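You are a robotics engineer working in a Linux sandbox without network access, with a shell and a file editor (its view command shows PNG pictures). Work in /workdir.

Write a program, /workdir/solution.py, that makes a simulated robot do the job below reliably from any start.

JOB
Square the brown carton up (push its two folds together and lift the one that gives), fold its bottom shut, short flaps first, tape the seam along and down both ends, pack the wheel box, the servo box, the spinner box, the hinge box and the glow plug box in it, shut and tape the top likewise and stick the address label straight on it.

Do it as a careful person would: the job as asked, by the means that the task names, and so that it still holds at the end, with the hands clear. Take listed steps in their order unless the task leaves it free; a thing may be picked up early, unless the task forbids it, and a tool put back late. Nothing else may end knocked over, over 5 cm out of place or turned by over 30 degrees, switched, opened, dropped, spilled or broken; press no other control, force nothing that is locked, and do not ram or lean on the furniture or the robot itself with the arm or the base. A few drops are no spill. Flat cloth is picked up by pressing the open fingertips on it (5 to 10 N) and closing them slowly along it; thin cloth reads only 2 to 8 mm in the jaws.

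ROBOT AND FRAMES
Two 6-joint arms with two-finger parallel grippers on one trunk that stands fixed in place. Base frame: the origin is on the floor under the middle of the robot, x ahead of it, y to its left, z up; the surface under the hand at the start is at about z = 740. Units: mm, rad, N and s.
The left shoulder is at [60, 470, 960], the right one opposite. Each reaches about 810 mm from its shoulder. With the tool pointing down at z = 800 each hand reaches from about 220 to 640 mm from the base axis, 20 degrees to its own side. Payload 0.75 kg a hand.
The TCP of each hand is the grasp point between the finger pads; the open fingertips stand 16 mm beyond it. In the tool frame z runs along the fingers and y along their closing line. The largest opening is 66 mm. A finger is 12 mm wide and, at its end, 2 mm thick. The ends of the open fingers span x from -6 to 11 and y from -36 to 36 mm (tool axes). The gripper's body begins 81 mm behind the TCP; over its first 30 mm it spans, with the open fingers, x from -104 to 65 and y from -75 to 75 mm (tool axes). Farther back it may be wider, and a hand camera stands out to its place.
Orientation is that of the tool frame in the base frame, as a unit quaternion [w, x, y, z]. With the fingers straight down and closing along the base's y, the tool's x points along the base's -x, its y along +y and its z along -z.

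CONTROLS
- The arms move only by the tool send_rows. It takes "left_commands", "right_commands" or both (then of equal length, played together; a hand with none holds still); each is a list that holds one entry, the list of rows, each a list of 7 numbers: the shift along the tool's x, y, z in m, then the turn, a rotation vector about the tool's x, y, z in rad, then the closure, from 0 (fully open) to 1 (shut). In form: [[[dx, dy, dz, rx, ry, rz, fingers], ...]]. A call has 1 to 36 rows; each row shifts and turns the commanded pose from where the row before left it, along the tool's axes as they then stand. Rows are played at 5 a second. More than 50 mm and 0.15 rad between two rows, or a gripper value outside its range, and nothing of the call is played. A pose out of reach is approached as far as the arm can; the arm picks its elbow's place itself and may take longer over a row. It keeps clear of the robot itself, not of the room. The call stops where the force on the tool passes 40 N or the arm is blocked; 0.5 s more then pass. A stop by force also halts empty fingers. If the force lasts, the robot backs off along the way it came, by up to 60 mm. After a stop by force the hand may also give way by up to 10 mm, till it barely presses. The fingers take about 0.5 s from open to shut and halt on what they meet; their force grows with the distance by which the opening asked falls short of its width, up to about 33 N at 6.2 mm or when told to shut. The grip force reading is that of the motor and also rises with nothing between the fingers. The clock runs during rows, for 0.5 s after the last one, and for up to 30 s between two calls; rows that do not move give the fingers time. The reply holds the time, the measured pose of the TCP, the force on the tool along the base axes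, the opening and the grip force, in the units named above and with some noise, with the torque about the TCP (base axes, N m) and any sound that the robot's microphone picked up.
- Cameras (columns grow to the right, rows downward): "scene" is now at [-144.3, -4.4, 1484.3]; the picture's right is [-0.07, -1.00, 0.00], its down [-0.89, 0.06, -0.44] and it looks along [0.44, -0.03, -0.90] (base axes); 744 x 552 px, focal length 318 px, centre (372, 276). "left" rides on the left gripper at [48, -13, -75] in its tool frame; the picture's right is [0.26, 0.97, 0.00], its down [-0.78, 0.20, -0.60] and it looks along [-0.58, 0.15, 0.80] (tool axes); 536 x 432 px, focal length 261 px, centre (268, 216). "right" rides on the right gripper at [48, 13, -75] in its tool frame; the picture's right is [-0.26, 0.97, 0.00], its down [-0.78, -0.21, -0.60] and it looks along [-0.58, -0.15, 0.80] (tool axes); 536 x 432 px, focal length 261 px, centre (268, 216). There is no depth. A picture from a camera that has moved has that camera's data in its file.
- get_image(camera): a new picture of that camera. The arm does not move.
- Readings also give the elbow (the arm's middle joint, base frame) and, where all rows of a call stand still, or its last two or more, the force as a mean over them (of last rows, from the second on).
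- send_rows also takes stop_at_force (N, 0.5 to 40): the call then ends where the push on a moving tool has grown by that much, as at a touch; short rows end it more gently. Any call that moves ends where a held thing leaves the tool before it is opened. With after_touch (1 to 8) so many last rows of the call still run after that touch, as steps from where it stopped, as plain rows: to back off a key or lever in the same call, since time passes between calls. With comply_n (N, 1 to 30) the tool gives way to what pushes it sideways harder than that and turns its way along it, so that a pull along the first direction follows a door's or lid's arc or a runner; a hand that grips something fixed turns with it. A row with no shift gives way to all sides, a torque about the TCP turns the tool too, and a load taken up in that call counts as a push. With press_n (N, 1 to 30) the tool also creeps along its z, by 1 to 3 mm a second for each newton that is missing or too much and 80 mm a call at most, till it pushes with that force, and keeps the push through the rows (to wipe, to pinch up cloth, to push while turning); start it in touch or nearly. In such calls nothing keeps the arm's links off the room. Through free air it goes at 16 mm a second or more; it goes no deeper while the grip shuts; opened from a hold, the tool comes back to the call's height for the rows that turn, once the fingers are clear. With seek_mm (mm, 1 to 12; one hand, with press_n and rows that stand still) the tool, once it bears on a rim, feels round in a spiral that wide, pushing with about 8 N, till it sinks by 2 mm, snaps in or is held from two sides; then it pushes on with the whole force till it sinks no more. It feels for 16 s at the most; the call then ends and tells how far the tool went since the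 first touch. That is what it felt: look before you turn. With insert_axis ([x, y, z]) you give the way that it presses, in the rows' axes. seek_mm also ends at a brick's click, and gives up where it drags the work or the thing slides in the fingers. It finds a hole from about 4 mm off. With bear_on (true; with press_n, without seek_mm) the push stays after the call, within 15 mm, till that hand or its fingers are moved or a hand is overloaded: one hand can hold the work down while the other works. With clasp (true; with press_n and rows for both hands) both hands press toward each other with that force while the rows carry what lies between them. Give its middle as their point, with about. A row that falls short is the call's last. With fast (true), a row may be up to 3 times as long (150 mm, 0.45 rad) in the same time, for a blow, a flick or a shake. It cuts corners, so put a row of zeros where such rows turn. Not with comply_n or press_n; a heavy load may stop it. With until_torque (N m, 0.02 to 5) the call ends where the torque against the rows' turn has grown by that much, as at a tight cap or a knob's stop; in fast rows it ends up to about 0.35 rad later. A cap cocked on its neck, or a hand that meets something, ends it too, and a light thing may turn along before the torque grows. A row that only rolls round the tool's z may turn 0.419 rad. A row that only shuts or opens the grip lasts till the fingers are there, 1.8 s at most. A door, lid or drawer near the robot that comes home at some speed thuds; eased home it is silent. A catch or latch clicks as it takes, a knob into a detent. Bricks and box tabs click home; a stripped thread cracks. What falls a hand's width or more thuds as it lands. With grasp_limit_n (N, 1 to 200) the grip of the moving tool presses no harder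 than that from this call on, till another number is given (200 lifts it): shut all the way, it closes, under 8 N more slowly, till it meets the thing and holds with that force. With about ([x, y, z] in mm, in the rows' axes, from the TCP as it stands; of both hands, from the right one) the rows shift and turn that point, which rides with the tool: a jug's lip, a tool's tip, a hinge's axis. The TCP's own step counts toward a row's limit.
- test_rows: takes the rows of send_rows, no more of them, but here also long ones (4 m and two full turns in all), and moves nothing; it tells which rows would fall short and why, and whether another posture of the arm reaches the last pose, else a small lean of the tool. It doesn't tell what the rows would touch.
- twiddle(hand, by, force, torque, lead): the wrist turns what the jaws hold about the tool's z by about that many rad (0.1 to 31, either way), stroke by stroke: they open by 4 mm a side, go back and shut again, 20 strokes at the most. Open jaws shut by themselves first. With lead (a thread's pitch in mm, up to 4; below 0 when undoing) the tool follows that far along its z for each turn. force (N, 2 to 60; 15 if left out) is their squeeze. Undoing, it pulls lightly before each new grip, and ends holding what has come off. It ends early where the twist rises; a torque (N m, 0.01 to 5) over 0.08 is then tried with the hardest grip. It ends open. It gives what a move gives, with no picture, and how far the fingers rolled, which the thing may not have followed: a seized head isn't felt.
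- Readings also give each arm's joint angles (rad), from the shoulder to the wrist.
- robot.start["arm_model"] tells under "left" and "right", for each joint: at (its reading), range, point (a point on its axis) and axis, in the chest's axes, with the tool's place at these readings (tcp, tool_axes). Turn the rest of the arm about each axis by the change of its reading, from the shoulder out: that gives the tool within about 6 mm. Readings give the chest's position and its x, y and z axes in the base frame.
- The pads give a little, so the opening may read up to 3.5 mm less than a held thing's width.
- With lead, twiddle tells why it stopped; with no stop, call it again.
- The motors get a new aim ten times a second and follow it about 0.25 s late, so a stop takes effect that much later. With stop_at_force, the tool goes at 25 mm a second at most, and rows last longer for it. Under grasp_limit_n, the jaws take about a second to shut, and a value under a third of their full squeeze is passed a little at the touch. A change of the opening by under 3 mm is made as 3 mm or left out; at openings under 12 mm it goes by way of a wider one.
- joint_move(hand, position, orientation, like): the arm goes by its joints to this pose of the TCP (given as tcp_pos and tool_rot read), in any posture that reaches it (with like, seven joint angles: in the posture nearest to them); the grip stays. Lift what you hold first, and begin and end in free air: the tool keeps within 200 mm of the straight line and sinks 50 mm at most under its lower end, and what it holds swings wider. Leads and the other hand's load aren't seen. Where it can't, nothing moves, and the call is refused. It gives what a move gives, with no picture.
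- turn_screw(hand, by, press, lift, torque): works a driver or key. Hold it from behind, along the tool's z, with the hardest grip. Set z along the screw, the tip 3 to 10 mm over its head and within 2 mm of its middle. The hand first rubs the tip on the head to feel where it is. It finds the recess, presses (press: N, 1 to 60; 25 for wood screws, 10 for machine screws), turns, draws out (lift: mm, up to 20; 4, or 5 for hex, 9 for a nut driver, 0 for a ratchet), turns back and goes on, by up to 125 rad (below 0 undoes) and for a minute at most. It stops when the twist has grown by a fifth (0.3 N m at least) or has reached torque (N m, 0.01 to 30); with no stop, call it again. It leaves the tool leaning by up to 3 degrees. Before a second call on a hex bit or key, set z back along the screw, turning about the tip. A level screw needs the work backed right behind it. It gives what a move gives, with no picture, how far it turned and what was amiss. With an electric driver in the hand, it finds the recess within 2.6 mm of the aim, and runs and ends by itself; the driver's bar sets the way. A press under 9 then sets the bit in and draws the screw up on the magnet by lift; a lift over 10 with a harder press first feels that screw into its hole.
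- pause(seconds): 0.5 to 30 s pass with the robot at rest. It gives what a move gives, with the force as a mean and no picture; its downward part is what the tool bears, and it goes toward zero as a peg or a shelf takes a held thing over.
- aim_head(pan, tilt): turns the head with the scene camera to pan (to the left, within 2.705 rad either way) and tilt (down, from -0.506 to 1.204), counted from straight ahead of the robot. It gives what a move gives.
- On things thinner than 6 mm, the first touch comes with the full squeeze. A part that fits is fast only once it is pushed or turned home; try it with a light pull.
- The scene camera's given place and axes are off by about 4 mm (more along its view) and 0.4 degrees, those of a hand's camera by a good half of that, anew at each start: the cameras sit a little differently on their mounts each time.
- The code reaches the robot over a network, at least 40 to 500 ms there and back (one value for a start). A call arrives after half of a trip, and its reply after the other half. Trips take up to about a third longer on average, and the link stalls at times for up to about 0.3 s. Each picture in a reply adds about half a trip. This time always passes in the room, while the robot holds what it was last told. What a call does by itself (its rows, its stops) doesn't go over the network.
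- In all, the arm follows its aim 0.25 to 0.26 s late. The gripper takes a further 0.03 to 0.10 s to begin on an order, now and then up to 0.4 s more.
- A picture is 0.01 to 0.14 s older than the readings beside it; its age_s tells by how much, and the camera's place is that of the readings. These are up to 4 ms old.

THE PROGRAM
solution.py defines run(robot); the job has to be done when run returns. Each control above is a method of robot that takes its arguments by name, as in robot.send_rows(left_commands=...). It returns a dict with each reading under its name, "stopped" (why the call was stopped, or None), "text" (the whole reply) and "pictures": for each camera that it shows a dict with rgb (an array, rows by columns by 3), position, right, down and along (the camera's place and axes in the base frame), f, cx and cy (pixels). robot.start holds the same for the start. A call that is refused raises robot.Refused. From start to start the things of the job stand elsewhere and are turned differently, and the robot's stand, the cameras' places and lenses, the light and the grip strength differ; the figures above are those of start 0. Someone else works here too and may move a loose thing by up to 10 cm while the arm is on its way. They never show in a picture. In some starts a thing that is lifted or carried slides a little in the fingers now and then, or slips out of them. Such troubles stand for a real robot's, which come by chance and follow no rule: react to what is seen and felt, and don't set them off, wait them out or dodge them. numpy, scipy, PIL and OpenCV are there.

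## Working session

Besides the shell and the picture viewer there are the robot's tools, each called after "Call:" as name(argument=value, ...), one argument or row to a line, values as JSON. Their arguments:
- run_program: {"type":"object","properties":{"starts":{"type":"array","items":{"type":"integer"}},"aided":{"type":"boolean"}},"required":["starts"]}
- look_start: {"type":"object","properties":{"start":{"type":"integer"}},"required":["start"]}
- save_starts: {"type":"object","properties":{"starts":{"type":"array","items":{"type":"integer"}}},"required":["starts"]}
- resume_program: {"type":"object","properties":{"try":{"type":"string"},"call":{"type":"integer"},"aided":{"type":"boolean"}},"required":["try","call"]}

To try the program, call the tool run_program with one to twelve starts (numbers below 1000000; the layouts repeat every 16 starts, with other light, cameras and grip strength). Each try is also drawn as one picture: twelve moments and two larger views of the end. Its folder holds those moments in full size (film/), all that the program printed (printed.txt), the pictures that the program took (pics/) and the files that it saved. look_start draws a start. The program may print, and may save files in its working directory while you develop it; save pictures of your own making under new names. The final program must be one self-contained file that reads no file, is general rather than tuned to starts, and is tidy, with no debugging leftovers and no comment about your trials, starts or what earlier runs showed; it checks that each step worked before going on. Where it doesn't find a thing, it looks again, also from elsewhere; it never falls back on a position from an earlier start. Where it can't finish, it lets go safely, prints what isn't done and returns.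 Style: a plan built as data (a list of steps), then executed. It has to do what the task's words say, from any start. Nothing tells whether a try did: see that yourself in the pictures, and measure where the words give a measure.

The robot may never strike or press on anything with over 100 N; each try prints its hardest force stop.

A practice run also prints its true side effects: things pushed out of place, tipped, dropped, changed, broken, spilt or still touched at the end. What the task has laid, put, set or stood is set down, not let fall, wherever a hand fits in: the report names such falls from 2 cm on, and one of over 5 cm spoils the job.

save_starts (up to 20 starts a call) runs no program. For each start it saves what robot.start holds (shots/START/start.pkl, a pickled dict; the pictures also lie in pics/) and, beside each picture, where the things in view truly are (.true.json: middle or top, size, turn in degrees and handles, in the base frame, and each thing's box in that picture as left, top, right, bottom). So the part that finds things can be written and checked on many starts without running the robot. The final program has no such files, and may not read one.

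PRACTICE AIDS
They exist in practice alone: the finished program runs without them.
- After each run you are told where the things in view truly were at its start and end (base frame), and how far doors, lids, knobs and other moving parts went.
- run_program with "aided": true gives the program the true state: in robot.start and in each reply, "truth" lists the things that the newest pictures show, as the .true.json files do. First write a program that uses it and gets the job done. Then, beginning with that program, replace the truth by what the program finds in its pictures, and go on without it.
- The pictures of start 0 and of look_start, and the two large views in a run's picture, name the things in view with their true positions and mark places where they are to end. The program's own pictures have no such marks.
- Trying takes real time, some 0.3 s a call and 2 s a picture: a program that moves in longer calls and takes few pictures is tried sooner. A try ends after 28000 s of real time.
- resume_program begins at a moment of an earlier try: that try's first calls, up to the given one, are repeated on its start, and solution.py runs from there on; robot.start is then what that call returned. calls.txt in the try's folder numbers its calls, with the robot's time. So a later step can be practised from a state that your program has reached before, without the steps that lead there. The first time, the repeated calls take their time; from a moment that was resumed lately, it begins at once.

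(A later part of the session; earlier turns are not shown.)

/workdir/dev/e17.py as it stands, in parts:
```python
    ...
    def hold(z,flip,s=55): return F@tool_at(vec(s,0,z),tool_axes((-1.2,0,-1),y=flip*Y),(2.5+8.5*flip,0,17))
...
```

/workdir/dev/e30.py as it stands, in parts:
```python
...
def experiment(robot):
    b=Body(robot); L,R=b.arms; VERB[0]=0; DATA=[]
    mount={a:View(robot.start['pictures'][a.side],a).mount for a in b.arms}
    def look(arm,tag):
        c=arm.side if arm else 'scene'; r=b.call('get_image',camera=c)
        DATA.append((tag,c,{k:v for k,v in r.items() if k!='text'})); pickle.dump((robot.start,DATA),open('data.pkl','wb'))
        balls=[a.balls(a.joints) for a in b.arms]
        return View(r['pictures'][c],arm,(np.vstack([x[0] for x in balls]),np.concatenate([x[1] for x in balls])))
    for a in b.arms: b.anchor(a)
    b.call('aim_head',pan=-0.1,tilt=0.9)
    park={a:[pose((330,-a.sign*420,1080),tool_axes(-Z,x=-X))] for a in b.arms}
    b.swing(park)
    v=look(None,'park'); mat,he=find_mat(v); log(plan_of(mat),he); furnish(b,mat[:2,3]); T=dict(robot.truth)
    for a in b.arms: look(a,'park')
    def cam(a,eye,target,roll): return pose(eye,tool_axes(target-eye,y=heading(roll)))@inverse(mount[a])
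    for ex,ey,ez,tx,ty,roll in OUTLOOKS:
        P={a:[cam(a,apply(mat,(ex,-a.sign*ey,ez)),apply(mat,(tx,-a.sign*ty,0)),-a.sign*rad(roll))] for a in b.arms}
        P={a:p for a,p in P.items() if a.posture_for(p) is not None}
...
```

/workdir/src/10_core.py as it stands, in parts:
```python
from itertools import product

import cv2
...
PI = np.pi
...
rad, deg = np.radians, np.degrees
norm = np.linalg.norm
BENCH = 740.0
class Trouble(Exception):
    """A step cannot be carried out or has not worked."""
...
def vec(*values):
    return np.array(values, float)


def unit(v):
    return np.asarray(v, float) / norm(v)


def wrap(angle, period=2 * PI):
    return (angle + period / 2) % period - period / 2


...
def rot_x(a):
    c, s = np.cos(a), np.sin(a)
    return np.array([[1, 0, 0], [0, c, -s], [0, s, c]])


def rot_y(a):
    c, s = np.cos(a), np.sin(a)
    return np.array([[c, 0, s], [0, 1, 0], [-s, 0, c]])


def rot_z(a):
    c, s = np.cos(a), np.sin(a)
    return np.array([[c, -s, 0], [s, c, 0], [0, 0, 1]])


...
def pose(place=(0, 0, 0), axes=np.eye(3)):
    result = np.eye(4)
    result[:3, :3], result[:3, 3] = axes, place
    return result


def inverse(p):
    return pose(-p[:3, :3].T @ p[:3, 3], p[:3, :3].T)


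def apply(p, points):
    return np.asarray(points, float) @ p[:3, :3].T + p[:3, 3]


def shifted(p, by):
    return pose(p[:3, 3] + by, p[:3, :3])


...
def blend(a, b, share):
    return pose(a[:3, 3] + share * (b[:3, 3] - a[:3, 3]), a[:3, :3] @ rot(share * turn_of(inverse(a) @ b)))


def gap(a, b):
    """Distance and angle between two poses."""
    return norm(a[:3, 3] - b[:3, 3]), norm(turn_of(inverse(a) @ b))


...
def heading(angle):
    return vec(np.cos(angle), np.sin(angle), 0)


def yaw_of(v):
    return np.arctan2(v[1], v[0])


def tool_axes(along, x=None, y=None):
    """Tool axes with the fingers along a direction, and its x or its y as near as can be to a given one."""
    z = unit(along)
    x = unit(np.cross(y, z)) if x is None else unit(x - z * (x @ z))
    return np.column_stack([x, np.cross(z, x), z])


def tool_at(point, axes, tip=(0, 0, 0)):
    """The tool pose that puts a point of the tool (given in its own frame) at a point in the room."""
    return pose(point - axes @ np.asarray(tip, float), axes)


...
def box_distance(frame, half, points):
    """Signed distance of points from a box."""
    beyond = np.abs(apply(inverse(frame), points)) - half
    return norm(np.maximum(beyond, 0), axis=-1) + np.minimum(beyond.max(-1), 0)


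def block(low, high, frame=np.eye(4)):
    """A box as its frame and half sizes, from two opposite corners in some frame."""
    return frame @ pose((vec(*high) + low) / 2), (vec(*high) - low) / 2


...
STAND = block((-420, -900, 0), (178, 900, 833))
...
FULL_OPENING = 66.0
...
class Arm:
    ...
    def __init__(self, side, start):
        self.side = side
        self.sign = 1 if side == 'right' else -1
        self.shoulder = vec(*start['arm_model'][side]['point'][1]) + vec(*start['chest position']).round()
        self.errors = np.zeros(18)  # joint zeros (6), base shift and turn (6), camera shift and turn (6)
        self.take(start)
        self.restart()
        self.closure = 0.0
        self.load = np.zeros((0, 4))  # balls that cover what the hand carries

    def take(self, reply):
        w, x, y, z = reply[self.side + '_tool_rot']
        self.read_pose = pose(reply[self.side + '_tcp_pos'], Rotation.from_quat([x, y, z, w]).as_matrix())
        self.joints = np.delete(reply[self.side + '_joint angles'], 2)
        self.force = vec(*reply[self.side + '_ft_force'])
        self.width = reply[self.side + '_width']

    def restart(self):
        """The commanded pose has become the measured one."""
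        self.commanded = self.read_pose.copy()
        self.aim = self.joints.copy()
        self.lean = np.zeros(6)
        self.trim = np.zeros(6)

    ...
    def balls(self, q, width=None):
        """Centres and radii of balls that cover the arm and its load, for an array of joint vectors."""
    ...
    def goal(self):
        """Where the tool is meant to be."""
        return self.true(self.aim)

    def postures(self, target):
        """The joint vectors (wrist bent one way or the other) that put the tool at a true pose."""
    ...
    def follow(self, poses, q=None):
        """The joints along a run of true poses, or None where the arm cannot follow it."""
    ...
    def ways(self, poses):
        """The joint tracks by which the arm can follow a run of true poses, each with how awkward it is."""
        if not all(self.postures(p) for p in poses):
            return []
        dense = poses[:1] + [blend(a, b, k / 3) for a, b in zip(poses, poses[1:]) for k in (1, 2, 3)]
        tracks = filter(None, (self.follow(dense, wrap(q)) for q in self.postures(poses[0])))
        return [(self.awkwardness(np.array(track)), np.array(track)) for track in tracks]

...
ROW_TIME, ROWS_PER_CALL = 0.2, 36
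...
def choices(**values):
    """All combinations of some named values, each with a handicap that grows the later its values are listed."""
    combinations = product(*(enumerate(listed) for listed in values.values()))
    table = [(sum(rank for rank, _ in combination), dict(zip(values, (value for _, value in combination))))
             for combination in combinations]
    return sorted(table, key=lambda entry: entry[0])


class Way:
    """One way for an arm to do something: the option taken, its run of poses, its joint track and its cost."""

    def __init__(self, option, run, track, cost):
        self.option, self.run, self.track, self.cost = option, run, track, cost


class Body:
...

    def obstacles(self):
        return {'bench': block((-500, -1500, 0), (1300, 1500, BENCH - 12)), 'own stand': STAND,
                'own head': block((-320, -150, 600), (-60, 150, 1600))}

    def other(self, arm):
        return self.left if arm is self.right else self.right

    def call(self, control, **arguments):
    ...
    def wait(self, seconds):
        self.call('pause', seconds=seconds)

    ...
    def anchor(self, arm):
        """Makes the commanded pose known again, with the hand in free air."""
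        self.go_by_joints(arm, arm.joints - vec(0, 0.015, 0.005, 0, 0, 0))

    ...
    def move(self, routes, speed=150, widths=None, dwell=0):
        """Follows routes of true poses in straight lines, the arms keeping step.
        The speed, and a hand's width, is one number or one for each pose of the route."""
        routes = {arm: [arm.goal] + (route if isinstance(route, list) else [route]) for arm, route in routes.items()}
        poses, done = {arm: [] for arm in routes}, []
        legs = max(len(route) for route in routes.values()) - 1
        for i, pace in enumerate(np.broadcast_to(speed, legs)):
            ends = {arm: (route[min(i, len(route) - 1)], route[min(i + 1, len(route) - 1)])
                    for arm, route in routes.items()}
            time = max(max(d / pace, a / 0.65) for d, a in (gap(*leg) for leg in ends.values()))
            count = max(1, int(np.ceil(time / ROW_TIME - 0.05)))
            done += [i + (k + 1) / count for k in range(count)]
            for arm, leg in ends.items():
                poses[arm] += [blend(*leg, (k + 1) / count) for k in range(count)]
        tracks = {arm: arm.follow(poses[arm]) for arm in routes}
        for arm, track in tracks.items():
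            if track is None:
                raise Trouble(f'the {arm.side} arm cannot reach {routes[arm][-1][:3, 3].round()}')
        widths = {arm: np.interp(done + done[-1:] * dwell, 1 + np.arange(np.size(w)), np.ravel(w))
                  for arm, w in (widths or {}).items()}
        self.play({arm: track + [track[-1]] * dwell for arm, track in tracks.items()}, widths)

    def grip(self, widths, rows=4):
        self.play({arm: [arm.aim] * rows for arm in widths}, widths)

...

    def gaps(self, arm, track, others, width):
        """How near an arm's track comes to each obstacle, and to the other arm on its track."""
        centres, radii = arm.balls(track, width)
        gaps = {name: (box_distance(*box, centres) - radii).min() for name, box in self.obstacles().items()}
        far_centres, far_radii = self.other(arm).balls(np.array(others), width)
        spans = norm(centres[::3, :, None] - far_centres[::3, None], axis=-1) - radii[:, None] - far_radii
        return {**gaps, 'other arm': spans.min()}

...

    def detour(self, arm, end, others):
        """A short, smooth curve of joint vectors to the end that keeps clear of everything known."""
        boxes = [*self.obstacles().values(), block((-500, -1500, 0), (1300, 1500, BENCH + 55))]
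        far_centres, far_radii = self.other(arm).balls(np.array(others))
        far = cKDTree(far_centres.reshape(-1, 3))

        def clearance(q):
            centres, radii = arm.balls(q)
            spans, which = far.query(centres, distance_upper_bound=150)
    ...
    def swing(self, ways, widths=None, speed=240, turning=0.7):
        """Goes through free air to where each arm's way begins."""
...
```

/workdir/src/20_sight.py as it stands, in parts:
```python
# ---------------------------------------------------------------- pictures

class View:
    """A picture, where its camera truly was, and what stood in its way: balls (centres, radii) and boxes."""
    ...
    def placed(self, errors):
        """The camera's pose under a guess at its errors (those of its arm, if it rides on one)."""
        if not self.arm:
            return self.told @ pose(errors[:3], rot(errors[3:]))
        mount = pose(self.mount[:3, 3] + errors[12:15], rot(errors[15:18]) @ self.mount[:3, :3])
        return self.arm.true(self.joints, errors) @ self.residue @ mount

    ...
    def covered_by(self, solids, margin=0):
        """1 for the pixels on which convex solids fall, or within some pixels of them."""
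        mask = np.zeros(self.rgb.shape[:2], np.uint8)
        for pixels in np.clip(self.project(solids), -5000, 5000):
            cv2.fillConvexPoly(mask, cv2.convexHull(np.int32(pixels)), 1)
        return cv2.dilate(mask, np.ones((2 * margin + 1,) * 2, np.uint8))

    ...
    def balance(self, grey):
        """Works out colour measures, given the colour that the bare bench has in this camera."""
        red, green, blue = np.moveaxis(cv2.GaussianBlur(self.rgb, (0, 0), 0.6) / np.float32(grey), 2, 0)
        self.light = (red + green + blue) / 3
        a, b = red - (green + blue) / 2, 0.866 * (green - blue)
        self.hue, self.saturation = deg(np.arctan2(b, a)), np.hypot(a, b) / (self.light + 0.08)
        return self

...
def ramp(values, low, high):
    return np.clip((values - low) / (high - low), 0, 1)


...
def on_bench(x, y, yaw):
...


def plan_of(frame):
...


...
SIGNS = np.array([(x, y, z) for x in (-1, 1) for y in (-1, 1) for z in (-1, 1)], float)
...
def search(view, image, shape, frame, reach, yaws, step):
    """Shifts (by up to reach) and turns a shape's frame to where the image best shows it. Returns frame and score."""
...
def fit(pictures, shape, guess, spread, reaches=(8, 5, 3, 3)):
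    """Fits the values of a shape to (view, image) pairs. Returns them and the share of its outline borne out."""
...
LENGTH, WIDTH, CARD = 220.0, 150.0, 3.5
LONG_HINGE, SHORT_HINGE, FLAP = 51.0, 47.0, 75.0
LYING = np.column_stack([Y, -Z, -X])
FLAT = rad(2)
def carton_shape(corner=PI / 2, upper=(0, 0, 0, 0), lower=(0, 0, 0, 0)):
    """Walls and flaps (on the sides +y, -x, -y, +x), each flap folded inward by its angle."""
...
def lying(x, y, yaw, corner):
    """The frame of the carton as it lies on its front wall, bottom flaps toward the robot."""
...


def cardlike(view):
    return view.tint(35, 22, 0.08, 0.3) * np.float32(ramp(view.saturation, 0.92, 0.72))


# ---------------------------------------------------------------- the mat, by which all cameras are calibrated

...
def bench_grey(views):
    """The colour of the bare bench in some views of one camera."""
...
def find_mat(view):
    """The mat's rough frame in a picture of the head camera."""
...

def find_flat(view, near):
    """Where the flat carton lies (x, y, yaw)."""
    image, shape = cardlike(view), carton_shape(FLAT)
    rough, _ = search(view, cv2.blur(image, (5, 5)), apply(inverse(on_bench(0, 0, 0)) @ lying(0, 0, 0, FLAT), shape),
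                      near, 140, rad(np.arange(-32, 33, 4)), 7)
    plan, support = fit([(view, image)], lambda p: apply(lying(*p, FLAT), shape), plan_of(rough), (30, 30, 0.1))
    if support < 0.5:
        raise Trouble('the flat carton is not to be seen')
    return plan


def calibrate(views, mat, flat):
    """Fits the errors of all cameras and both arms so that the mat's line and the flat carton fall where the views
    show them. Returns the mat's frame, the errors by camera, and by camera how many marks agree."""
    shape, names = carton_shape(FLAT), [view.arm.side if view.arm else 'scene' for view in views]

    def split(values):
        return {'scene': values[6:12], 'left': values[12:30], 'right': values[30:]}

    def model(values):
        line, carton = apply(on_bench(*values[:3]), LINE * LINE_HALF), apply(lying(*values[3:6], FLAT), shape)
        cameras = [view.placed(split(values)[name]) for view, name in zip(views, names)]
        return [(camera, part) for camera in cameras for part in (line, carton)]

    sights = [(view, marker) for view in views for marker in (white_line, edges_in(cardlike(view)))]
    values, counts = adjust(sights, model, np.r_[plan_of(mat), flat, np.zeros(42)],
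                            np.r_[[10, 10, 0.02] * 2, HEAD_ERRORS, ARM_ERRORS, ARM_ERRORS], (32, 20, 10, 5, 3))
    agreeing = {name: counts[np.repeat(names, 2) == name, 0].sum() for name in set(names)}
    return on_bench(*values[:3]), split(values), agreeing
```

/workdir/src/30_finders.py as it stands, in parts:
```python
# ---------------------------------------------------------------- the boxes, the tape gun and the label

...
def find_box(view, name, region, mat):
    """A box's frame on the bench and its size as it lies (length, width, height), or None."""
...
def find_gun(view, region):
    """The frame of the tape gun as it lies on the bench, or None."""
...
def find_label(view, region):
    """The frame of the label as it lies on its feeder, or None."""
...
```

```bash
cd /workdir; python3 - <<'E'
s=open('src/10_core.py').read()
a=s.index("    def gaps(self, arm, track"); b=s.index("    def detour(self")
s=s[:a]+'''    def gaps(self, arm, track, width, obstacles, others):
        """How near an arm's track comes to each obstacle, and to the other arm on its track."""
        centres, radii = arm.balls(track, width)
        gaps = {name: (box_distance(*box, centres) - radii).min() for name, box in obstacles.items()}
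        if len(others):
            far_centres, far_radii = self.other(arm).balls(np.array(others), width)
            spans = norm(centres[::3, :, None] - far_centres[::3, None], axis=-1) - radii[:, None] - far_radii
            gaps['other arm'] = spans.min()
        return gaps

    def best_way(self, arm, make, options, width, obstacles, others=()):
        """Of the runs that make(arm, **option) gives, the one that suits the arm best and leaves it most room."""
        best = None
        for handicap, option in options:
            if best and handicap + 1 > best.cost:
                break
            run = make(arm, **option)
            for awkwardness, track in arm.ways(run):
                gaps = vec(*self.gaps(arm, track, width, obstacles, others).values())
                cost = handicap + awkwardness + 0.4 * np.maximum(0, 12 - gaps).sum()
                if gaps.min() > -12 and (best is None or cost < best.cost):
                    best = Way(option, run, track, cost)
        return best

    def choose(self, arms, make, options, width=0, obstacles=None, shared=choices()):
        """The best way for each of the arms. Two arms go in step and take the same of the shared options."""
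        obstacles = obstacles or self.obstacles('carton')
        best, least = None, np.inf
        for handicap, common in shared:
            if handicap + 2 > least:
                break
            ways, others = {}, [self.other(arms[0]).aim] if len(arms) == 1 else ()
            for arm in arms:
                way = self.best_way(arm, make, [(h, {**o, **common}) for h, o in options], width, obstacles, others)
                if not way:
                    break
                ways[arm], others = way, way.track
            cost = handicap + sum(way.cost for way in ways.values())
            if len(ways) == len(arms) and cost < least:
                best, least = ways, cost
        if not best:
            raise Trouble(f'no way is found for the {make.__name__.replace("_", " ")}')
        return best

    def visit(self, targets, widths=None):
        """Swings each hand that can get there to the best of some poses. Returns the arms that went."""
        ways = {arm: self.best_way(arm, lambda _, target: [target], choices(target=poses), None, self.obstacles())
                for arm, poses in targets.items()}
        ways = {arm: way for arm, way in ways.items() if way}
        if ways:
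            self.swing(ways, widths)
        return list(ways)

'''+s[b:]
s=s.replace('''    def obstacles(self):
        return {'bench': block((-500, -1500, 0), (1300, 1500, BENCH - 12)), 'own stand': STAND,
                'own head': block((-320, -150, 600), (-60, 150, 1600))}
''','''    def surroundings(self):
        return {'bench': block((-500, -1500, 0), (1300, 1500, BENCH - 20)), 'own stand': STAND,
                'own head': block((-320, -150, 600), (-60, 150, 1600))}

    def obstacles(self, *touched):
        """Everything known that the hands have to keep clear of, as boxes by name."""
        return {name: box for name, box in self.surroundings().items() if name not in touched}
''')
s=s.replace('''class Way:
    """One way for an arm to do something: the option taken, its run of poses, its joint track and its cost."""

    def __init__(self, option, run, track, cost):
        self.option, self.run, self.track, self.cost = option, run, track, cost
''','''# One way for an arm to do something: the option taken, its run of poses, its joint track and what it costs.
Way = namedtuple('Way', 'option run track cost')


def legs(ways, first, last=None):
    """Part of each arm's run."""
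    return {arm: way.run[first:last] for arm, way in ways.items()}
''')
s=s.replace("        legs = max(len(route)","        count = max(len(route)").replace("np.broadcast_to(speed, legs)","np.broadcast_to(speed, count)")
s=s.replace('''            count = max(1, int(np.ceil(time / ROW_TIME - 0.05)))
            done += [i + (k + 1) / count for k in range(count)]
            for arm, leg in ends.items():
                poses[arm] += [blend(*leg, (k + 1) / count) for k in range(count)]''','''            shares = np.linspace(0, 1, max(1, int(np.ceil(time / ROW_TIME - 0.05))) + 1)[1:]
            done += list(i + shares)
            for arm, leg in ends.items():
                poses[arm] += [blend(*leg, share) for share in shares]''')
s=s.replace("from itertools import product\n","from collections import namedtuple\nfrom itertools import product\n")
s=s.replace("        if not all(self.postures(p) for p in poses):","        if not poses or not all(self.postures(p) for p in poses):")
s=s.replace("        self.load = np.zeros((0, 4))  # balls that cover what the hand carries\n","        self.hold(None)\n")
s=s.replace('''    def restart(self):''','''    def hold(self, name, balls=()):
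        """Notes what the hand carries, and balls (x, y, z, radius in the tool frame) that cover it."""
        self.held, self.load = name, np.reshape(balls, (-1, 4))

    def restart(self):''')
s=s.replace("        self.force = vec(*reply[self.side + '_ft_force'])\n","")
open('src/10_core.py','w').write(s)

s=open('src/20_sight.py').read()
s=s.replace('''def cardlike(view):''','''def cardlike(view):''')
a=s.index("# ---------------------------------------------------------------- the mat, by which")
s=s[:a]+'''class Carton:
    """A state of the carton: its stance ('lying', 'bottom up' or 'upright'), its place (x, y, yaw), the angle at its
    corners, and how far the flaps at its upper end are folded inward."""

    def __init__(self, stance, plan, corner=PI / 2, flaps=(0, 0, 0, 0)):
        self.stance, self.plan, self.corner, self.flaps = stance, vec(*plan), corner, vec(*flaps)
        self.base = on_bench(*plan)
        height = LONG_HINGE + (1 if stance == 'upright' else FLAP)
        self.frame = lying(*plan, corner) if stance == 'lying' else shifted(self.base, height * Z)
        self.solids = carton_shape(corner, flaps, [PI / 2 if stance == 'upright' else 0] * 4)
        self.shape = apply(self.frame, self.solids)
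        self.support = 0

    def but(self, **changes):
        return Carton(**{'stance': self.stance, 'plan': self.plan, 'corner': self.corner, 'flaps': self.flaps, **changes})

    @property
    def bounds(self):
        return block(self.solids.min((0, 1)), self.solids.max((0, 1)), self.frame)

    def fitted(self, view):
        """The like state that fits a picture best, with the share of its outline that the picture bears out."""
        def state(values):
            return Carton(self.stance, values[:3], values[3], values[4:])

        give = [0.002] * 5 if self.corner <= FLAT else [0.15] + [0.03] * 4 if self.stance == 'lying' else [0.08] + [0.25] * 4
        values, support = fit([(view, cardlike(view))], lambda v: state(v).shape,
                              np.r_[self.plan, self.corner, self.flaps], [15, 15, 0.15] + give, (10, 6, 4, 3))
        found = state(values).but(corner=self.corner) if self.corner <= FLAT else state(values)
        found.support = support
        return found

    def sought(self, view):
        """The same, for a carton that may have been moved."""
        rough, _ = search(view, cv2.blur(cardlike(view), (5, 5)), apply(inverse(self.base), self.shape), self.base,
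                          140, rad(np.arange(-48, 49, 6)), 7)
        return self.but(plan=plan_of(rough)).fitted(view)


def find_carton(view, likely):
    """The carton's state in a picture, given the states that it is likely to be in, or None."""
    found = max((guess.fitted(view) for guess in likely), key=lambda state: state.support)
    if found.support < 0.75:
        found = max([found] + [guess.sought(view) for guess in likely], key=lambda state: state.support)
    return found if found.support > 0.6 else None


'''+s[a:]
a=s.index("def find_flat"); b=s.index("def calibrate")
s=s[:a]+s[b:]
s=s.replace('''    show them. Returns the mat's frame, the errors by camera, and by camera how many marks agree."""''','''    show them. Returns the mat's frame, the errors by camera, and by camera how many marks agree."""''')
open('src/20_sight.py','w').write(s)
E
cat > src/40_cell.py <<'E'
# ---------------------------------------------------------------- the robot with what it knows of the bench

HEAD_PAN, HEAD_TILT = -0.1, 0.9
FRONT_EDGE, LEFT_EDGE, LEAFLET_FOOT = -170, 595, 145  # in the mat's frame

# From where (x, y, z) a hand's camera looks at which point (x, y) of the mat, y toward the arm's own side, and
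# the camera's roll in degrees. They differ so that every joint's zero shows.
OUTLOOKS = [(-110, 150, 290, 30, 50, -160), (-180, 330, 310, -90, 200, -140), (-40, 340, 230, -90, 90, -70),
            (-170, 190, 240, -10, 80, -50), (-130, 190, 280, -40, 190, 50), (-110, 120, 300, -50, 30, 80),
            (-170, 350, 270, 10, 200, 70), (-30, 380, 280, 10, 30, 120)]


class Cell(Body):
    """Looks for the things of the job and remembers where they are."""

    def __init__(self, robot):
        super().__init__(robot)
        self.mounts = {arm: View(robot.start['pictures'][arm.side], arm).mount for arm in self.arms}
        self.head_errors = np.zeros(6)
        self.greys = {}
        self.doubtful = self.mat = self.carton = self.gun = self.label = None
        self.boxes = {}  # those on the bench: frame and size as they lie

    def leaflet(self, thickness):
        return block((0, -210, 0), (thickness, 210, 320), self.mat @ pose((LEAFLET_FOOT, 20, 0), rot_y(0.42)))

    def surroundings(self):
        known = super().surroundings()
        if self.mat is not None:
            known['leaflet'] = self.leaflet(80)
            known['wall'] = block((275, -1500, 0), (600, 1500, 1500), self.mat)
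            known['side table'] = block((-400, -1400, 0), (300, -660, 110), self.mat)
        if self.carton:
            known['carton'] = self.carton.bounds
        if self.gun is not None and self.right.held != 'tape gun':
            known['gun handle'] = block((-58, -12, -GUN_HEIGHT), (80, 12, 18), self.gun)
            known['gun head'] = block((76, -46, -GUN_HEIGHT), (250, 82, 27), self.gun)
        if self.label is not None:
            known['feeder'] = block(FEEDER[0, 0], FEEDER[0, -1], self.label)
            known['label'] = block(-LABEL_HALF - Z, LABEL_HALF + Z, self.label)
        for name, (frame, lie) in self.boxes.items():
            known[name] = block(lie * (-0.5, -0.5, 0), lie * (0.5, 0.5, 1), frame)
        return known

    def look(self, arm=None):
        """A view from an arm's camera, or from the head."""
        camera = arm.side if arm else 'scene'
        picture = self.call('get_image', camera=camera)['pictures'][camera]
        centres, radii = zip(*(each.balls(each.joints) for each in self.arms))
        view = View(picture, arm, (np.vstack(centres), np.concatenate(radii)))
        if self.mat is not None:
            view.screens = (STAND, self.leaflet(20))
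        if not arm:
            view.pose = view.placed(self.head_errors)
            view.doubtful = view.doubtful if self.doubtful is None else self.doubtful
        return view.balance(self.greys[camera]) if camera in self.greys else view

    def camera_at(self, arm, eye, target, roll):
        """The tool pose from which the hand's camera looks at a target."""
        return pose(eye, tool_axes(target - eye, y=heading(roll))) @ inverse(self.mounts[arm])

    def park(self, *arms):
        """Takes empty hands up and to the sides, out of the head's view of the bench."""
        spots = {arm: [pose((330, -arm.sign * 420, 1080), tool_axes(-Z, x=x)) for x in (-X, arm.sign * Y, X)]
                 for arm in arms or self.arms if not arm.held and gap(arm.goal, pose((330, -arm.sign * 420, 1080)))[0] > 5}
        self.visit(spots)

    def find(self, name, finder, arm, near):
        """What a finder makes of the head's view; failing that, with the hands out of the way; failing that, of an
        arm's views from several sides of a point."""
        def views():
            yield self.look()
            self.park()
            yield self.look()
            toward = yaw_of(arm.shoulder - near)
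            for turn in (0, 0.8, -0.8):
                eye = near + 130 * heading(toward + turn) + 300 * Z
                if not arm.held and self.visit({arm: [self.camera_at(arm, eye, near, toward + turn + roll)
                                                      for roll in (PI, 2, -2, 0)]}, {arm: FULL_OPENING}):
                    yield self.look(arm)

        for view in views():
            found = finder(view)
            if found is not None:
                return found
        raise Trouble(f'the {name} is not to be seen')

    def see_carton(self, *others):
        """Finds the carton, which is about as it is taken to be, or in one of some other states."""
        self.carton = self.find('carton', lambda view: find_carton(view, (self.carton, *others)),
                                self.right, self.carton.base[:3, 3])
        return self.carton

    def carton_stays(self):
        """Whether the carton is still where it was last seen; if not, it is found again."""
        seen = self.carton.fitted(self.look())
        distance, angle = gap(seen.frame, self.carton.frame)
        if seen.support > 0.55 and distance < 7 and angle < 0.07:
            return True
        self.park()
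        self.see_carton()
        return False

    def box_in(self, view, name, region):
        if self.carton:
            view.doubtful = np.maximum(view.doubtful, view.covered_by(self.carton.shape, 3))
        return find_box(view, name, region, self.mat)

    def see_box(self, name, view=None):
        region = self.mat @ pose((60, 200, 0)), (260, 420)
        self.boxes[name] = (view and self.box_in(view, name, region)) or self.find(
            name, lambda seen: self.box_in(seen, name, region), self.left, apply(self.mat, (0, 380, 0)))

    def see_gun(self):
        region = self.mat @ pose((90, -440, 0)), (200, 170)
        self.gun = self.find('tape gun', lambda view: find_gun(view, region), self.right, region[0][:3, 3])

    def see_label(self):
        region = self.mat @ pose((120, -320, 0)), (170, 100)
        self.label = self.find('label', lambda view: find_label(view, region), self.right, region[0][:3, 3])

    def approach(self, plan, stays, widths):
        """Swings to the start of the ways that plan() gives; plans anew while the thing turns out to have moved."""
        for _ in range(3):
            ways = plan()
            self.swing(ways, {arm: widths[arm] for arm in ways})
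            if stays():
                return ways
        raise Trouble('the thing to be handled keeps turning up elsewhere')

    def approach_carton(self, arms, make, options, width, shared=choices()):
        return self.approach(lambda: self.choose(arms, make, options, width, shared=shared), self.carton_stays,
                             dict.fromkeys(arms, width))

    def back_off(self):
        """After a mishap: empty hands let go of what they touch and all hands rise into free air."""
        for arm in self.arms:
            if not arm.held and 1 < arm.width < 40:
                self.grip({arm: arm.width + 20})
            for back, up in ((0, 0), (40, 60), (0, 60), (60, 10)):
                route = [shifted(arm.goal, up * Z - back * arm.goal[:3, 2])]
                if (back or up or arm.goal[2, 3] > 1030) and arm.follow(route):
                    self.move({arm: route}, speed=80)
                    break
            self.anchor(arm)


def survey(cell):
    """Finds the mat and the flat carton, and calibrates the cameras and arms by them."""
    for arm in cell.arms:
        cell.anchor(arm)
    cell.call('aim_head', pan=HEAD_PAN, tilt=HEAD_TILT)
    cell.park()
    scene = cell.look()
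    cell.greys['scene'] = bench_grey([scene])
    cell.mat = find_mat(scene.balance(cell.greys['scene']))
    cell.carton = Carton('lying', plan_of(cell.mat), FLAT)
    if cell.carton.sought(scene).support < 0.5:
        raise Trouble('the flat carton is not to be seen')
    cell.carton = cell.carton.sought(scene)
    views = []
    for x, y, z, to_x, to_y, roll in OUTLOOKS:
        spots = {arm: [cell.camera_at(arm, apply(cell.mat, (x, -arm.sign * y, z)),
                                      apply(cell.mat, (to_x, -arm.sign * to_y, 0)), -arm.sign * rad(roll))]
                 for arm in cell.arms}
        views += [cell.look(arm) for arm in cell.visit(spots)]
    for arm in cell.arms:
        cell.greys[arm.side] = bench_grey([view for view in views if view.arm is arm])
    views = [scene] + [view.balance(cell.greys[view.arm.side]) for view in views]
    cell.mat, errors, agreeing = calibrate(views, cell.mat, cell.carton.plan)
    if agreeing['scene'] < 80 or min(agreeing[arm.side] for arm in cell.arms) < 400:
        raise Trouble('the cameras do not agree on the mat')
    cell.head_errors = errors['scene']
    for arm in cell.arms:
        arm.errors = errors[arm.side]
    cell.park()


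def find_things(cell):
    """Finds the things of the job, and notes what else looks like card to the head."""
    scene = cell.look()
    cell.see_carton()
    for name in BOXES:
        cell.see_box(name, scene)
    cell.see_gun()
    cell.see_label()
    drawings = (cardlike(scene) > 0.3) & (scene.covered_by(cell.carton.shape, 4) == 0)
    drawings &= scene.covered_by(apply(cell.leaflet(20)[0], SIGNS * cell.leaflet(20)[1])[None]) > 0
    cell.doubtful = np.float32(cv2.dilate(np.uint8(drawings), np.ones((7, 7), np.uint8)))
E
cat > src/50_carton.py <<'E'
# ---------------------------------------------------------------- shaping and moving the carton

TIP = vec(2.5, 0, 17)  # the middle of the shut fingertips in the tool frame
SHORT, LONG = [1, 3], [0, 2]


def taping_place(cell):
    """Where the right arm can run the gun over the carton, clear of the leaflet and of the bench's front edge."""
    return vec(np.clip(380, cell.mat[0, 3] - 75, cell.mat[0, 3] - 20), -90, rad(135))


def packing_place(cell):
    """Where the left arm can reach all over the carton's floor."""
    x = np.clip(355, cell.mat[0, 3] - 85, cell.mat[0, 3] - 20)
    shoulder = cell.left.shoulder
    return vec(x, shoulder[1] - np.sqrt(540 ** 2 - (x - shoulder[0]) ** 2), rad(67))


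# Squaring up: the angle at the left fold, how far the tips press in, the share of the sideways shift, the speed.
OPENING = [(2, -8, 0, 40), (2, -8, 0, 40), (2, 18, 0, 25), (2, 18, 0, 25), (17, 16, 0, 40), (17, 16, 0, 40),
           (25, 10, 0, 80), (35, 5, 0.15, 80), (45, 3, 0.35, 80), (60, 2, 0.7, 80), (75, 2, 1, 80), (90, 2, 1, 80)]
# Card springs back, so it is then bent on past square by raising the left fold about the bottom right one.
OVERBENDING = [0, 10, 20, 30, 40, 46]


def squaring(cell, levels=(0, 0)):
    """A maker of runs for the two shut hands, and the speeds of the opening. The hands feel for the bench beside the
    folds, push the folds together, and raise the right one. The levels correct the left and right hand's height."""
    carton = cell.carton
    frame = carton.base @ pose((0, (WIDTH * np.cos(carton.corner) - LENGTH) / 2, 0))
    shift = np.clip(apply(frame, LENGTH / 2 * Y)[1] - max(-85, cell.mat[1, 3] - 70), -50, 110)
    start = deg(carton.corner)
    keys = OPENING if start < 8 else [(start, -8, 0, 40), (start, 6, 0, 30)] + [k for k in OPENING if k[0] > start + 5]

    def push_on_the_folds(arm, offset, skew, facing):
        def tip(left, right):
            y, z, tilt = left if arm is cell.left else right
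            along = rot_z(rad(skew)) @ vec(0, arm.sign * np.sin(rad(tilt)), -np.cos(rad(tilt)))
            return frame @ tool_at(vec(offset, y, z + levels[arm is cell.right]),
                                   tool_axes(along, x=facing * heading(rad(skew))), TIP + 2 * arm.sign * facing * Y)

        def opened(angle, press, share):
            fold = vec(-share * shift - WIDTH * np.cos(rad(angle)), CARD + WIDTH * np.sin(rad(angle)))
            push = press * unit(vec(LENGTH - share * shift, CARD) - fold) + (0, 2 * (angle < 20))
            return tip((LENGTH - share * shift - press, np.interp(angle, (17, 30, 45), (1.5, 5, 9)),
                        np.interp(angle, (60, 90), (31, 43))), (*(fold + push), np.interp(angle, (45, 90), (40, 55))))

        def bent(angle, out=0, up=0):
            return tip((LENGTH * np.cos(rad(angle)) + 1.5 + out - shift, LENGTH * np.sin(rad(angle)) + 17.5 + up,
                        np.interp(angle, (0, 20), (45, 60))), (-1.5 - out - shift, WIDTH + 4.5 + 0.6 * up, 60))

        side = -WIDTH * np.cos(carton.corner) - 12
        heights = ((60, 60), (-4, -4), (7, 16)) if start < 8 else [(z, z + WIDTH * np.sin(carton.corner)) for z in (60, 7, 7)]
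        run = [tip((LENGTH + 12, left, 31), (side, right, 40)) for left, right in heights]
        run += [opened(*key[:3]) for key in keys] + [bent(angle) for angle in OVERBENDING + OVERBENDING[-2:0:-1]]
        return run + [bent(2, 3, -4), bent(0, 20, 6), bent(0, 50, 46)]

    return push_on_the_folds, [key[3] for key in keys]


SQUARING_OPTIONS = choices(facing=(1, -1), skew=(0, -15, 15, -30, 30))
SQUARING_SHARED = choices(offset=(0, -18, 18, -34, 34))


def square_up(cell):
    ways = cell.approach(lambda: cell.choose(cell.arms, squaring(cell)[0], SQUARING_OPTIONS, shared=SQUARING_SHARED),
                         cell.carton_stays, dict.fromkeys(cell.arms, 0))
    cell.move(legs(ways, 1, 2), speed=60, dwell=2)
    lying_flat = cell.carton.corner < rad(8)
    levels = [np.clip(apply(arm.at, TIP + 2 * arm.sign * ways[arm].option['facing'] * Y)[2] - BENCH - 2.2, -6, 8) * lying_flat
              for arm in cell.arms]
    make, speeds = squaring(cell, levels)
    runs = {arm: make(arm, **way.option) for arm, way in ways.items()}
    bent = 3 + len(speeds) + len(OVERBENDING)
    tips = [apply(runs[arm][-2], TIP) for arm in cell.arms]
    cell.carton = Carton('lying', (*np.mean(tips, 0)[:2] - ways[cell.left].option['offset'] * cell.carton.base[:2, 0],
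                                   cell.carton.plan[2]), rad(86))
    cell.move({arm: run[2:bent] for arm, run in runs.items()}, speed=[60] + speeds + [50, 50, 50, 70, 70, 70])
    cell.wait(16)
    cell.move({arm: run[bent:] for arm, run in runs.items()}, speed=85)


def is_squared(cell):
    return cell.see_carton(*(cell.carton.but(corner=corner) for corner in (1.1, 0.7, 0.35, FLAT))).corner > rad(78)


def stand_up(cell):
    """The right hand pinches the upper flap at the lying carton's mouth and tips it up about its far lower edge."""
    if cell.carton.stance != 'lying':
        return shift_carton(cell, taping_place(cell))
    arm, place = cell.right, taping_place(cell)

    def lift_by_the_flap(_, tilt, swerve, facing):
        carton = cell.carton
        side = WIDTH / 2 * heading(carton.corner)
        edge, pinch = side + vec(0, CARD, -126), -side + vec(10, -CARD / 2, 110)
        first, last = apply(carton.frame, edge), apply(carton.but(stance='bottom up', plan=place).frame, edge)
        room = cell.mat[0, 3] + LEAFLET_FOOT - first[0]

        def raised(angle, lift):
            share = ramp(angle, np.interp(room, (20, 70), (8, 28)), 85)
            yaw = rot_z(carton.plan[2] + share * (place[2] - PI / 2 - carton.plan[2]))
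            held = tool_at(first + share * (last - first) + lift * Z, yaw @ rot_y(rad(angle)) @ LYING, edge)
            hand = yaw @ rot_y(rad(max(angle, tilt)))
            return pose(apply(held, pinch), hand @ tool_axes(heading(rad(swerve)), y=facing * Z))

        grasp, end = raised(0, 0), raised(90, 0)
        return ([shifted(grasp, -50 * grasp[:3, 2]), grasp] + [raised(angle, 10) for angle in range(15, 91, 15)]
                + [end, shifted(end, -60 * end[:3, 2])])

    ways = cell.approach_carton([arm], lift_by_the_flap, choices(tilt=(15, 25, 35), swerve=(20, 10, 30), facing=(1, -1)), 44)
    cell.move(legs(ways, 1, 2), speed=80)
    cell.grip({arm: 0})
    if not 1 < arm.width < 6:
        raise Trouble('the fingers have missed the flap')
    cell.move(legs(ways, 2, -1), speed=[150] * 6 + [50])
    cell.carton = cell.carton.but(stance='bottom up', plan=place, flaps=(0, 0, 0, 0))
    cell.grip({arm: 30})
    cell.move(legs(ways, -1))


def stands_at(cell, place):
    return norm(cell.carton.plan[:2] - place[:2]) < 22 and abs(wrap(cell.carton.plan[2] - place[2])) < rad(9)


def is_stood_up(cell):
    fallen = cell.carton.but(stance='lying', plan=cell.carton.plan - (0, 0, PI / 2))
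    return cell.see_carton(fallen).stance != 'lying' and stands_at(cell, taping_place(cell))


def shift_carton(cell, place):
    """Both hands pinch the upright short flaps and slide the carton to a place."""
    def carry_by_the_flaps(arm, facing, lean):
        def pinch(frame, up=0):
            axes = rot_z(cell.carton.corner - PI / 2) @ tool_axes(-Z - np.tan(rad(lean)) * Y, y=facing * X)
            return frame @ pose((-arm.sign * (LENGTH + CARD) / 2, 0, 108 + up), axes)

        first, last = cell.carton.frame, cell.carton.but(plan=place).frame
        return ([pinch(first, 55), pinch(first)] + [pinch(blend(first, last, k / 4), 4) for k in range(5)]
                + [pinch(last), pinch(last, 55)])

    ways = cell.approach_carton(cell.arms, carry_by_the_flaps, choices(facing=(1, -1), lean=(0, 15, -15)), 40)
    cell.move(legs(ways, 1, 2), speed=100)
    cell.grip(dict.fromkeys(cell.arms, 0))
    if not all(1 < arm.width < 6 for arm in cell.arms):
        raise Trouble('the fingers have missed a flap')
    cell.move(legs(ways, 2, -1), speed=80)
    cell.carton = cell.carton.but(plan=place)
    cell.grip(dict.fromkeys(cell.arms, 30))
    cell.move(legs(ways, -1))


def on_flap(out, angle, radius, off=0):
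    """A point off a flap's outer face in the carton's frame, given the side it is on and its fold in degrees."""
    hinge = out * (LENGTH / 2, WIDTH / 2, 0) + (SHORT_HINGE if out[0] else LONG_HINGE) * Z
    c, s = np.cos(rad(angle)), np.sin(rad(angle))
    return hinge + radius * (c * Z - s * out) + (CARD + off) * (c * out + s * Z)


def leading_edge(tilt, angle, facing):
    """The edge of the fingertips that meets a flap which is folded by an angle, with the hand tilted outward."""
    return TIP + 8.5 * facing * np.interp(tilt + angle, (80, 100), (1, -1)) * X


def with_flaps(carton, which, angle):
    flaps = carton.flaps.copy()
    flaps[which] = rad(angle)
    return carton.but(flaps=flaps)


# The flap's angle, the tips' distance from its crease, the hand's outward tilt, the tips' distance from its face.
FIRST_FOLD = [(0, 95, 35, 30), (0, 60, 35, 22), (0, 60, 35, 0), (15, 60, 35, 0), (30, 58, 35, 0), (60, 50, 30, 0),
              (90, 40, 25, 0), (115, 34, 20, 0), (135, 30, 18, 0), (90, 40, 25, 0), (45, 75, 25, 45)]
DEEP_FOLD = [(55, 60, 20, 60), (75, 58, 20, 3), (90, 55, 17, 0), (110, 55, 16, 0), (130, 55, 13, 0),
             (145, 55, 8, 0), (160, 55, 3, 0), (172, 55, 0, 0)]


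def fold_short_flaps(cell, deepest, hold):
    """Folds the short flaps in, and so far down into the carton that they spring back no higher than level."""
    def first_fold(arm, facing, ease):
        out = -arm.sign * X
        return [cell.carton.frame @ tool_at(on_flap(out, angle, radius, off),
                                            tool_axes(-Z - np.tan(rad(tilt - ease)) * out, x=-facing * out),
                                            leading_edge(tilt - ease, angle, facing))
                for angle, radius, tilt, off in FIRST_FOLD]

    def deep_fold(arm, side):
        out = -arm.sign * X
        return [cell.carton.frame @ tool_at(on_flap(out, min(angle, deepest), radius, off) + 25 * side * Y,
                                            tool_axes(0.4 * side * Y - Z - np.tan(rad(tilt)) * out, x=-side * Y),
                                            TIP + 8.5 * X)
                for angle, radius, tilt, off in DEEP_FOLD]

    if cell.carton.flaps[SHORT].min() < rad(40):
        ways = cell.approach_carton(cell.arms, first_fold, choices(facing=(1, -1), ease=(0, 6, 12)), FULL_OPENING)
        cell.move(legs(ways, 1, 3), speed=100)
        cell.move(legs(ways, 3), speed=[45] * 6 + [80, 120])
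        cell.carton = with_flaps(cell.carton, SHORT, 53)
        cell.see_carton()
    ways = cell.approach_carton(cell.arms, deep_fold, choices(side=(1, -1)), 0)
    cell.move(legs(ways, 1), speed=[80] * 5 + [40] * 2)
    cell.wait(hold)
    cell.carton = with_flaps(cell.carton, SHORT, 92)
    cell.move({arm: way.run[-2::-1] for arm, way in ways.items()}, speed=90)


def short_flaps_are_in(cell, *_):
    return cell.see_carton().flaps[SHORT].min() > rad(75)


def fold_long_flaps(cell):
    def long_fold(arm, facing, tilt, lean):
        out = arm.sign * Y
        start = min(deg(cell.carton.flaps[0 if arm is cell.right else 2]), 30)
        keys = [(start, 100, 30), (start, 62, 20)] + [(start + share * (60 - start), 60 - 8 * share, 0)
                                                     for share in (0, 0.25, 0.5, 0.75, 1)]
        keys += [(80, 48, 0), (97, 48, 0), (45, 55, 15), (20, 100, 25)]
        tilt, lean = (40 - tilt, lean) if arm is cell.right else (22 - tilt / 2, 45 + lean)
        axes = tool_axes(-Z - np.tan(rad(tilt)) * out - np.tan(rad(lean)) * X, x=-facing * out)
        return [cell.carton.frame @ tool_at(on_flap(out, *key), axes, leading_edge(tilt, key[0], facing)) for key in keys]

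    options = choices(facing=(1, -1), tilt=(3, 10, 18), lean=(0, -10, -20))
    ways = cell.approach(lambda: cell.choose(cell.arms, long_fold, options, 30), cell.carton_stays,
                         {cell.left: 0, cell.right: FULL_OPENING})
    cell.move(legs(ways, 1, -2), speed=[100, 60] + [50] * 4 + [40] * 2, dwell=8)
    cell.carton = with_flaps(cell.carton, LONG, 46)
    cell.move(legs(ways, -2), speed=[80, 120])


def long_flaps_are_in(cell):
    return cell.see_carton().flaps[LONG].min() > rad(30)


def spread_long_flaps(cell):
    """Bends the long flaps outward, to make room for a hand in the carton."""
    def push_outward(arm, facing, lean):
        out = -arm.sign * Y
        keys = [(0, 115, 22), (0, 58, 22), (0, 58, 4), (20, 58, 3), (40, 58, 2), (60, 58, 0), (80, 58, 0), (95, 58, 0),
                (95, 58, 0), (95, 58, 0), (70, 58, 0), (45, 62, 10), (15, 125, 10)]
        return [cell.carton.frame @ tool_at(
            on_flap(out, -angle, radius, -CARD - off),
            tool_axes(arm.sign * np.tan(rad(lean)) * X - Z - np.interp(angle, (60, 120), (0.16, 0)) * out,
                      x=facing * arm.sign * X), TIP) for angle, radius, off in keys]

    ways = cell.approach_carton(cell.arms, push_outward, choices(lean=(28, 22, 34), facing=(1,)), 0)
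    cell.move(legs(ways, 1), speed=[80] * 6 + [40] * 3 + [100] * 3)
    cell.carton = with_flaps(cell.carton, LONG, -50)


def long_flaps_are_out(cell):
    return cell.see_carton(with_flaps(cell.carton, LONG, -10)).flaps[LONG].max() < rad(-36)


# Turning over: the share of the way, the roll, the height of the grip, the hands' tilt, how far they press, the speed.
TURNING = [(0, 0, 152, 33, -45, 0), (0, 0, 108, 33, -8, 100), (0, 0, 108, 33, 10, 30), (0, 0, 108, 33, 10, 30),
           (0.1, 0, 170, 25, 10, 100), (0.2, 20, 200, 20, 10, 100), (0.3, 50, 205, 12, 10, 120),
           (0.4, 90, 205, 0, 10, 120), (0.5, 130, 205, -12, 10, 120), (0.7, 160, 200, -22, 10, 120),
           (0.9, 180, 160, -28, 10, 120), (1, 180, 108, -33, 10, 100), (1, 180, 80, -33, 10, 40),
           (1, 180, 80, -33, -12, 30)]
DIAGONAL = np.arctan2(WIDTH / 2 + CARD, LENGTH / 2 + CARD)


def turn_over(cell):
    """Open fingers take two opposite corners between them, and roll the carton over about that diagonal."""
    place = packing_place(cell)
    if cell.carton.stance == 'upright':
        return shift_carton(cell, place)

    def roll_over(arm, direction):
        first, last = cell.carton.plan - (0, 0, DIAGONAL), place + (0, 0, DIAGONAL)
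        out, run = -arm.sign * X, []
        for share, roll, height, tilt, press, _ in TURNING:
            frame = on_bench(*(first + share * (last - first))) @ pose(height * Z, rot_x(direction * rad(roll)))
            axes = tool_axes(-Z * np.tan(rad(tilt)) - out, x=Z)
            run.append(frame @ tool_at((107.4 - press) * out - arm.sign * 12.4 * Y, axes,
                                       TIP + np.interp(tilt, (-10, 10), (-8.5, 8.5)) * X))
        return run + [shifted(run[-1], -70 * run[-1][:3, 2])]

    ways = cell.approach_carton(cell.arms, roll_over, choices(), FULL_OPENING, choices(direction=(1, -1)))
    cell.move(legs(ways, 1), speed=[key[5] for key in TURNING[1:]] + [80])
    cell.carton = Carton('upright', place, PI - cell.carton.corner)


def is_upright(cell):
    unturned = Carton('bottom up', taping_place(cell), flaps=[PI / 2] * 4)
    return cell.see_carton(unturned).stance == 'upright' and stands_at(cell, packing_place(cell))


def bring_to_taping(cell):
    shift_carton(cell, taping_place(cell))


def is_at_taping(cell):
    cell.see_carton()
    return stands_at(cell, taping_place(cell))
E
```

```text
(no output)
```

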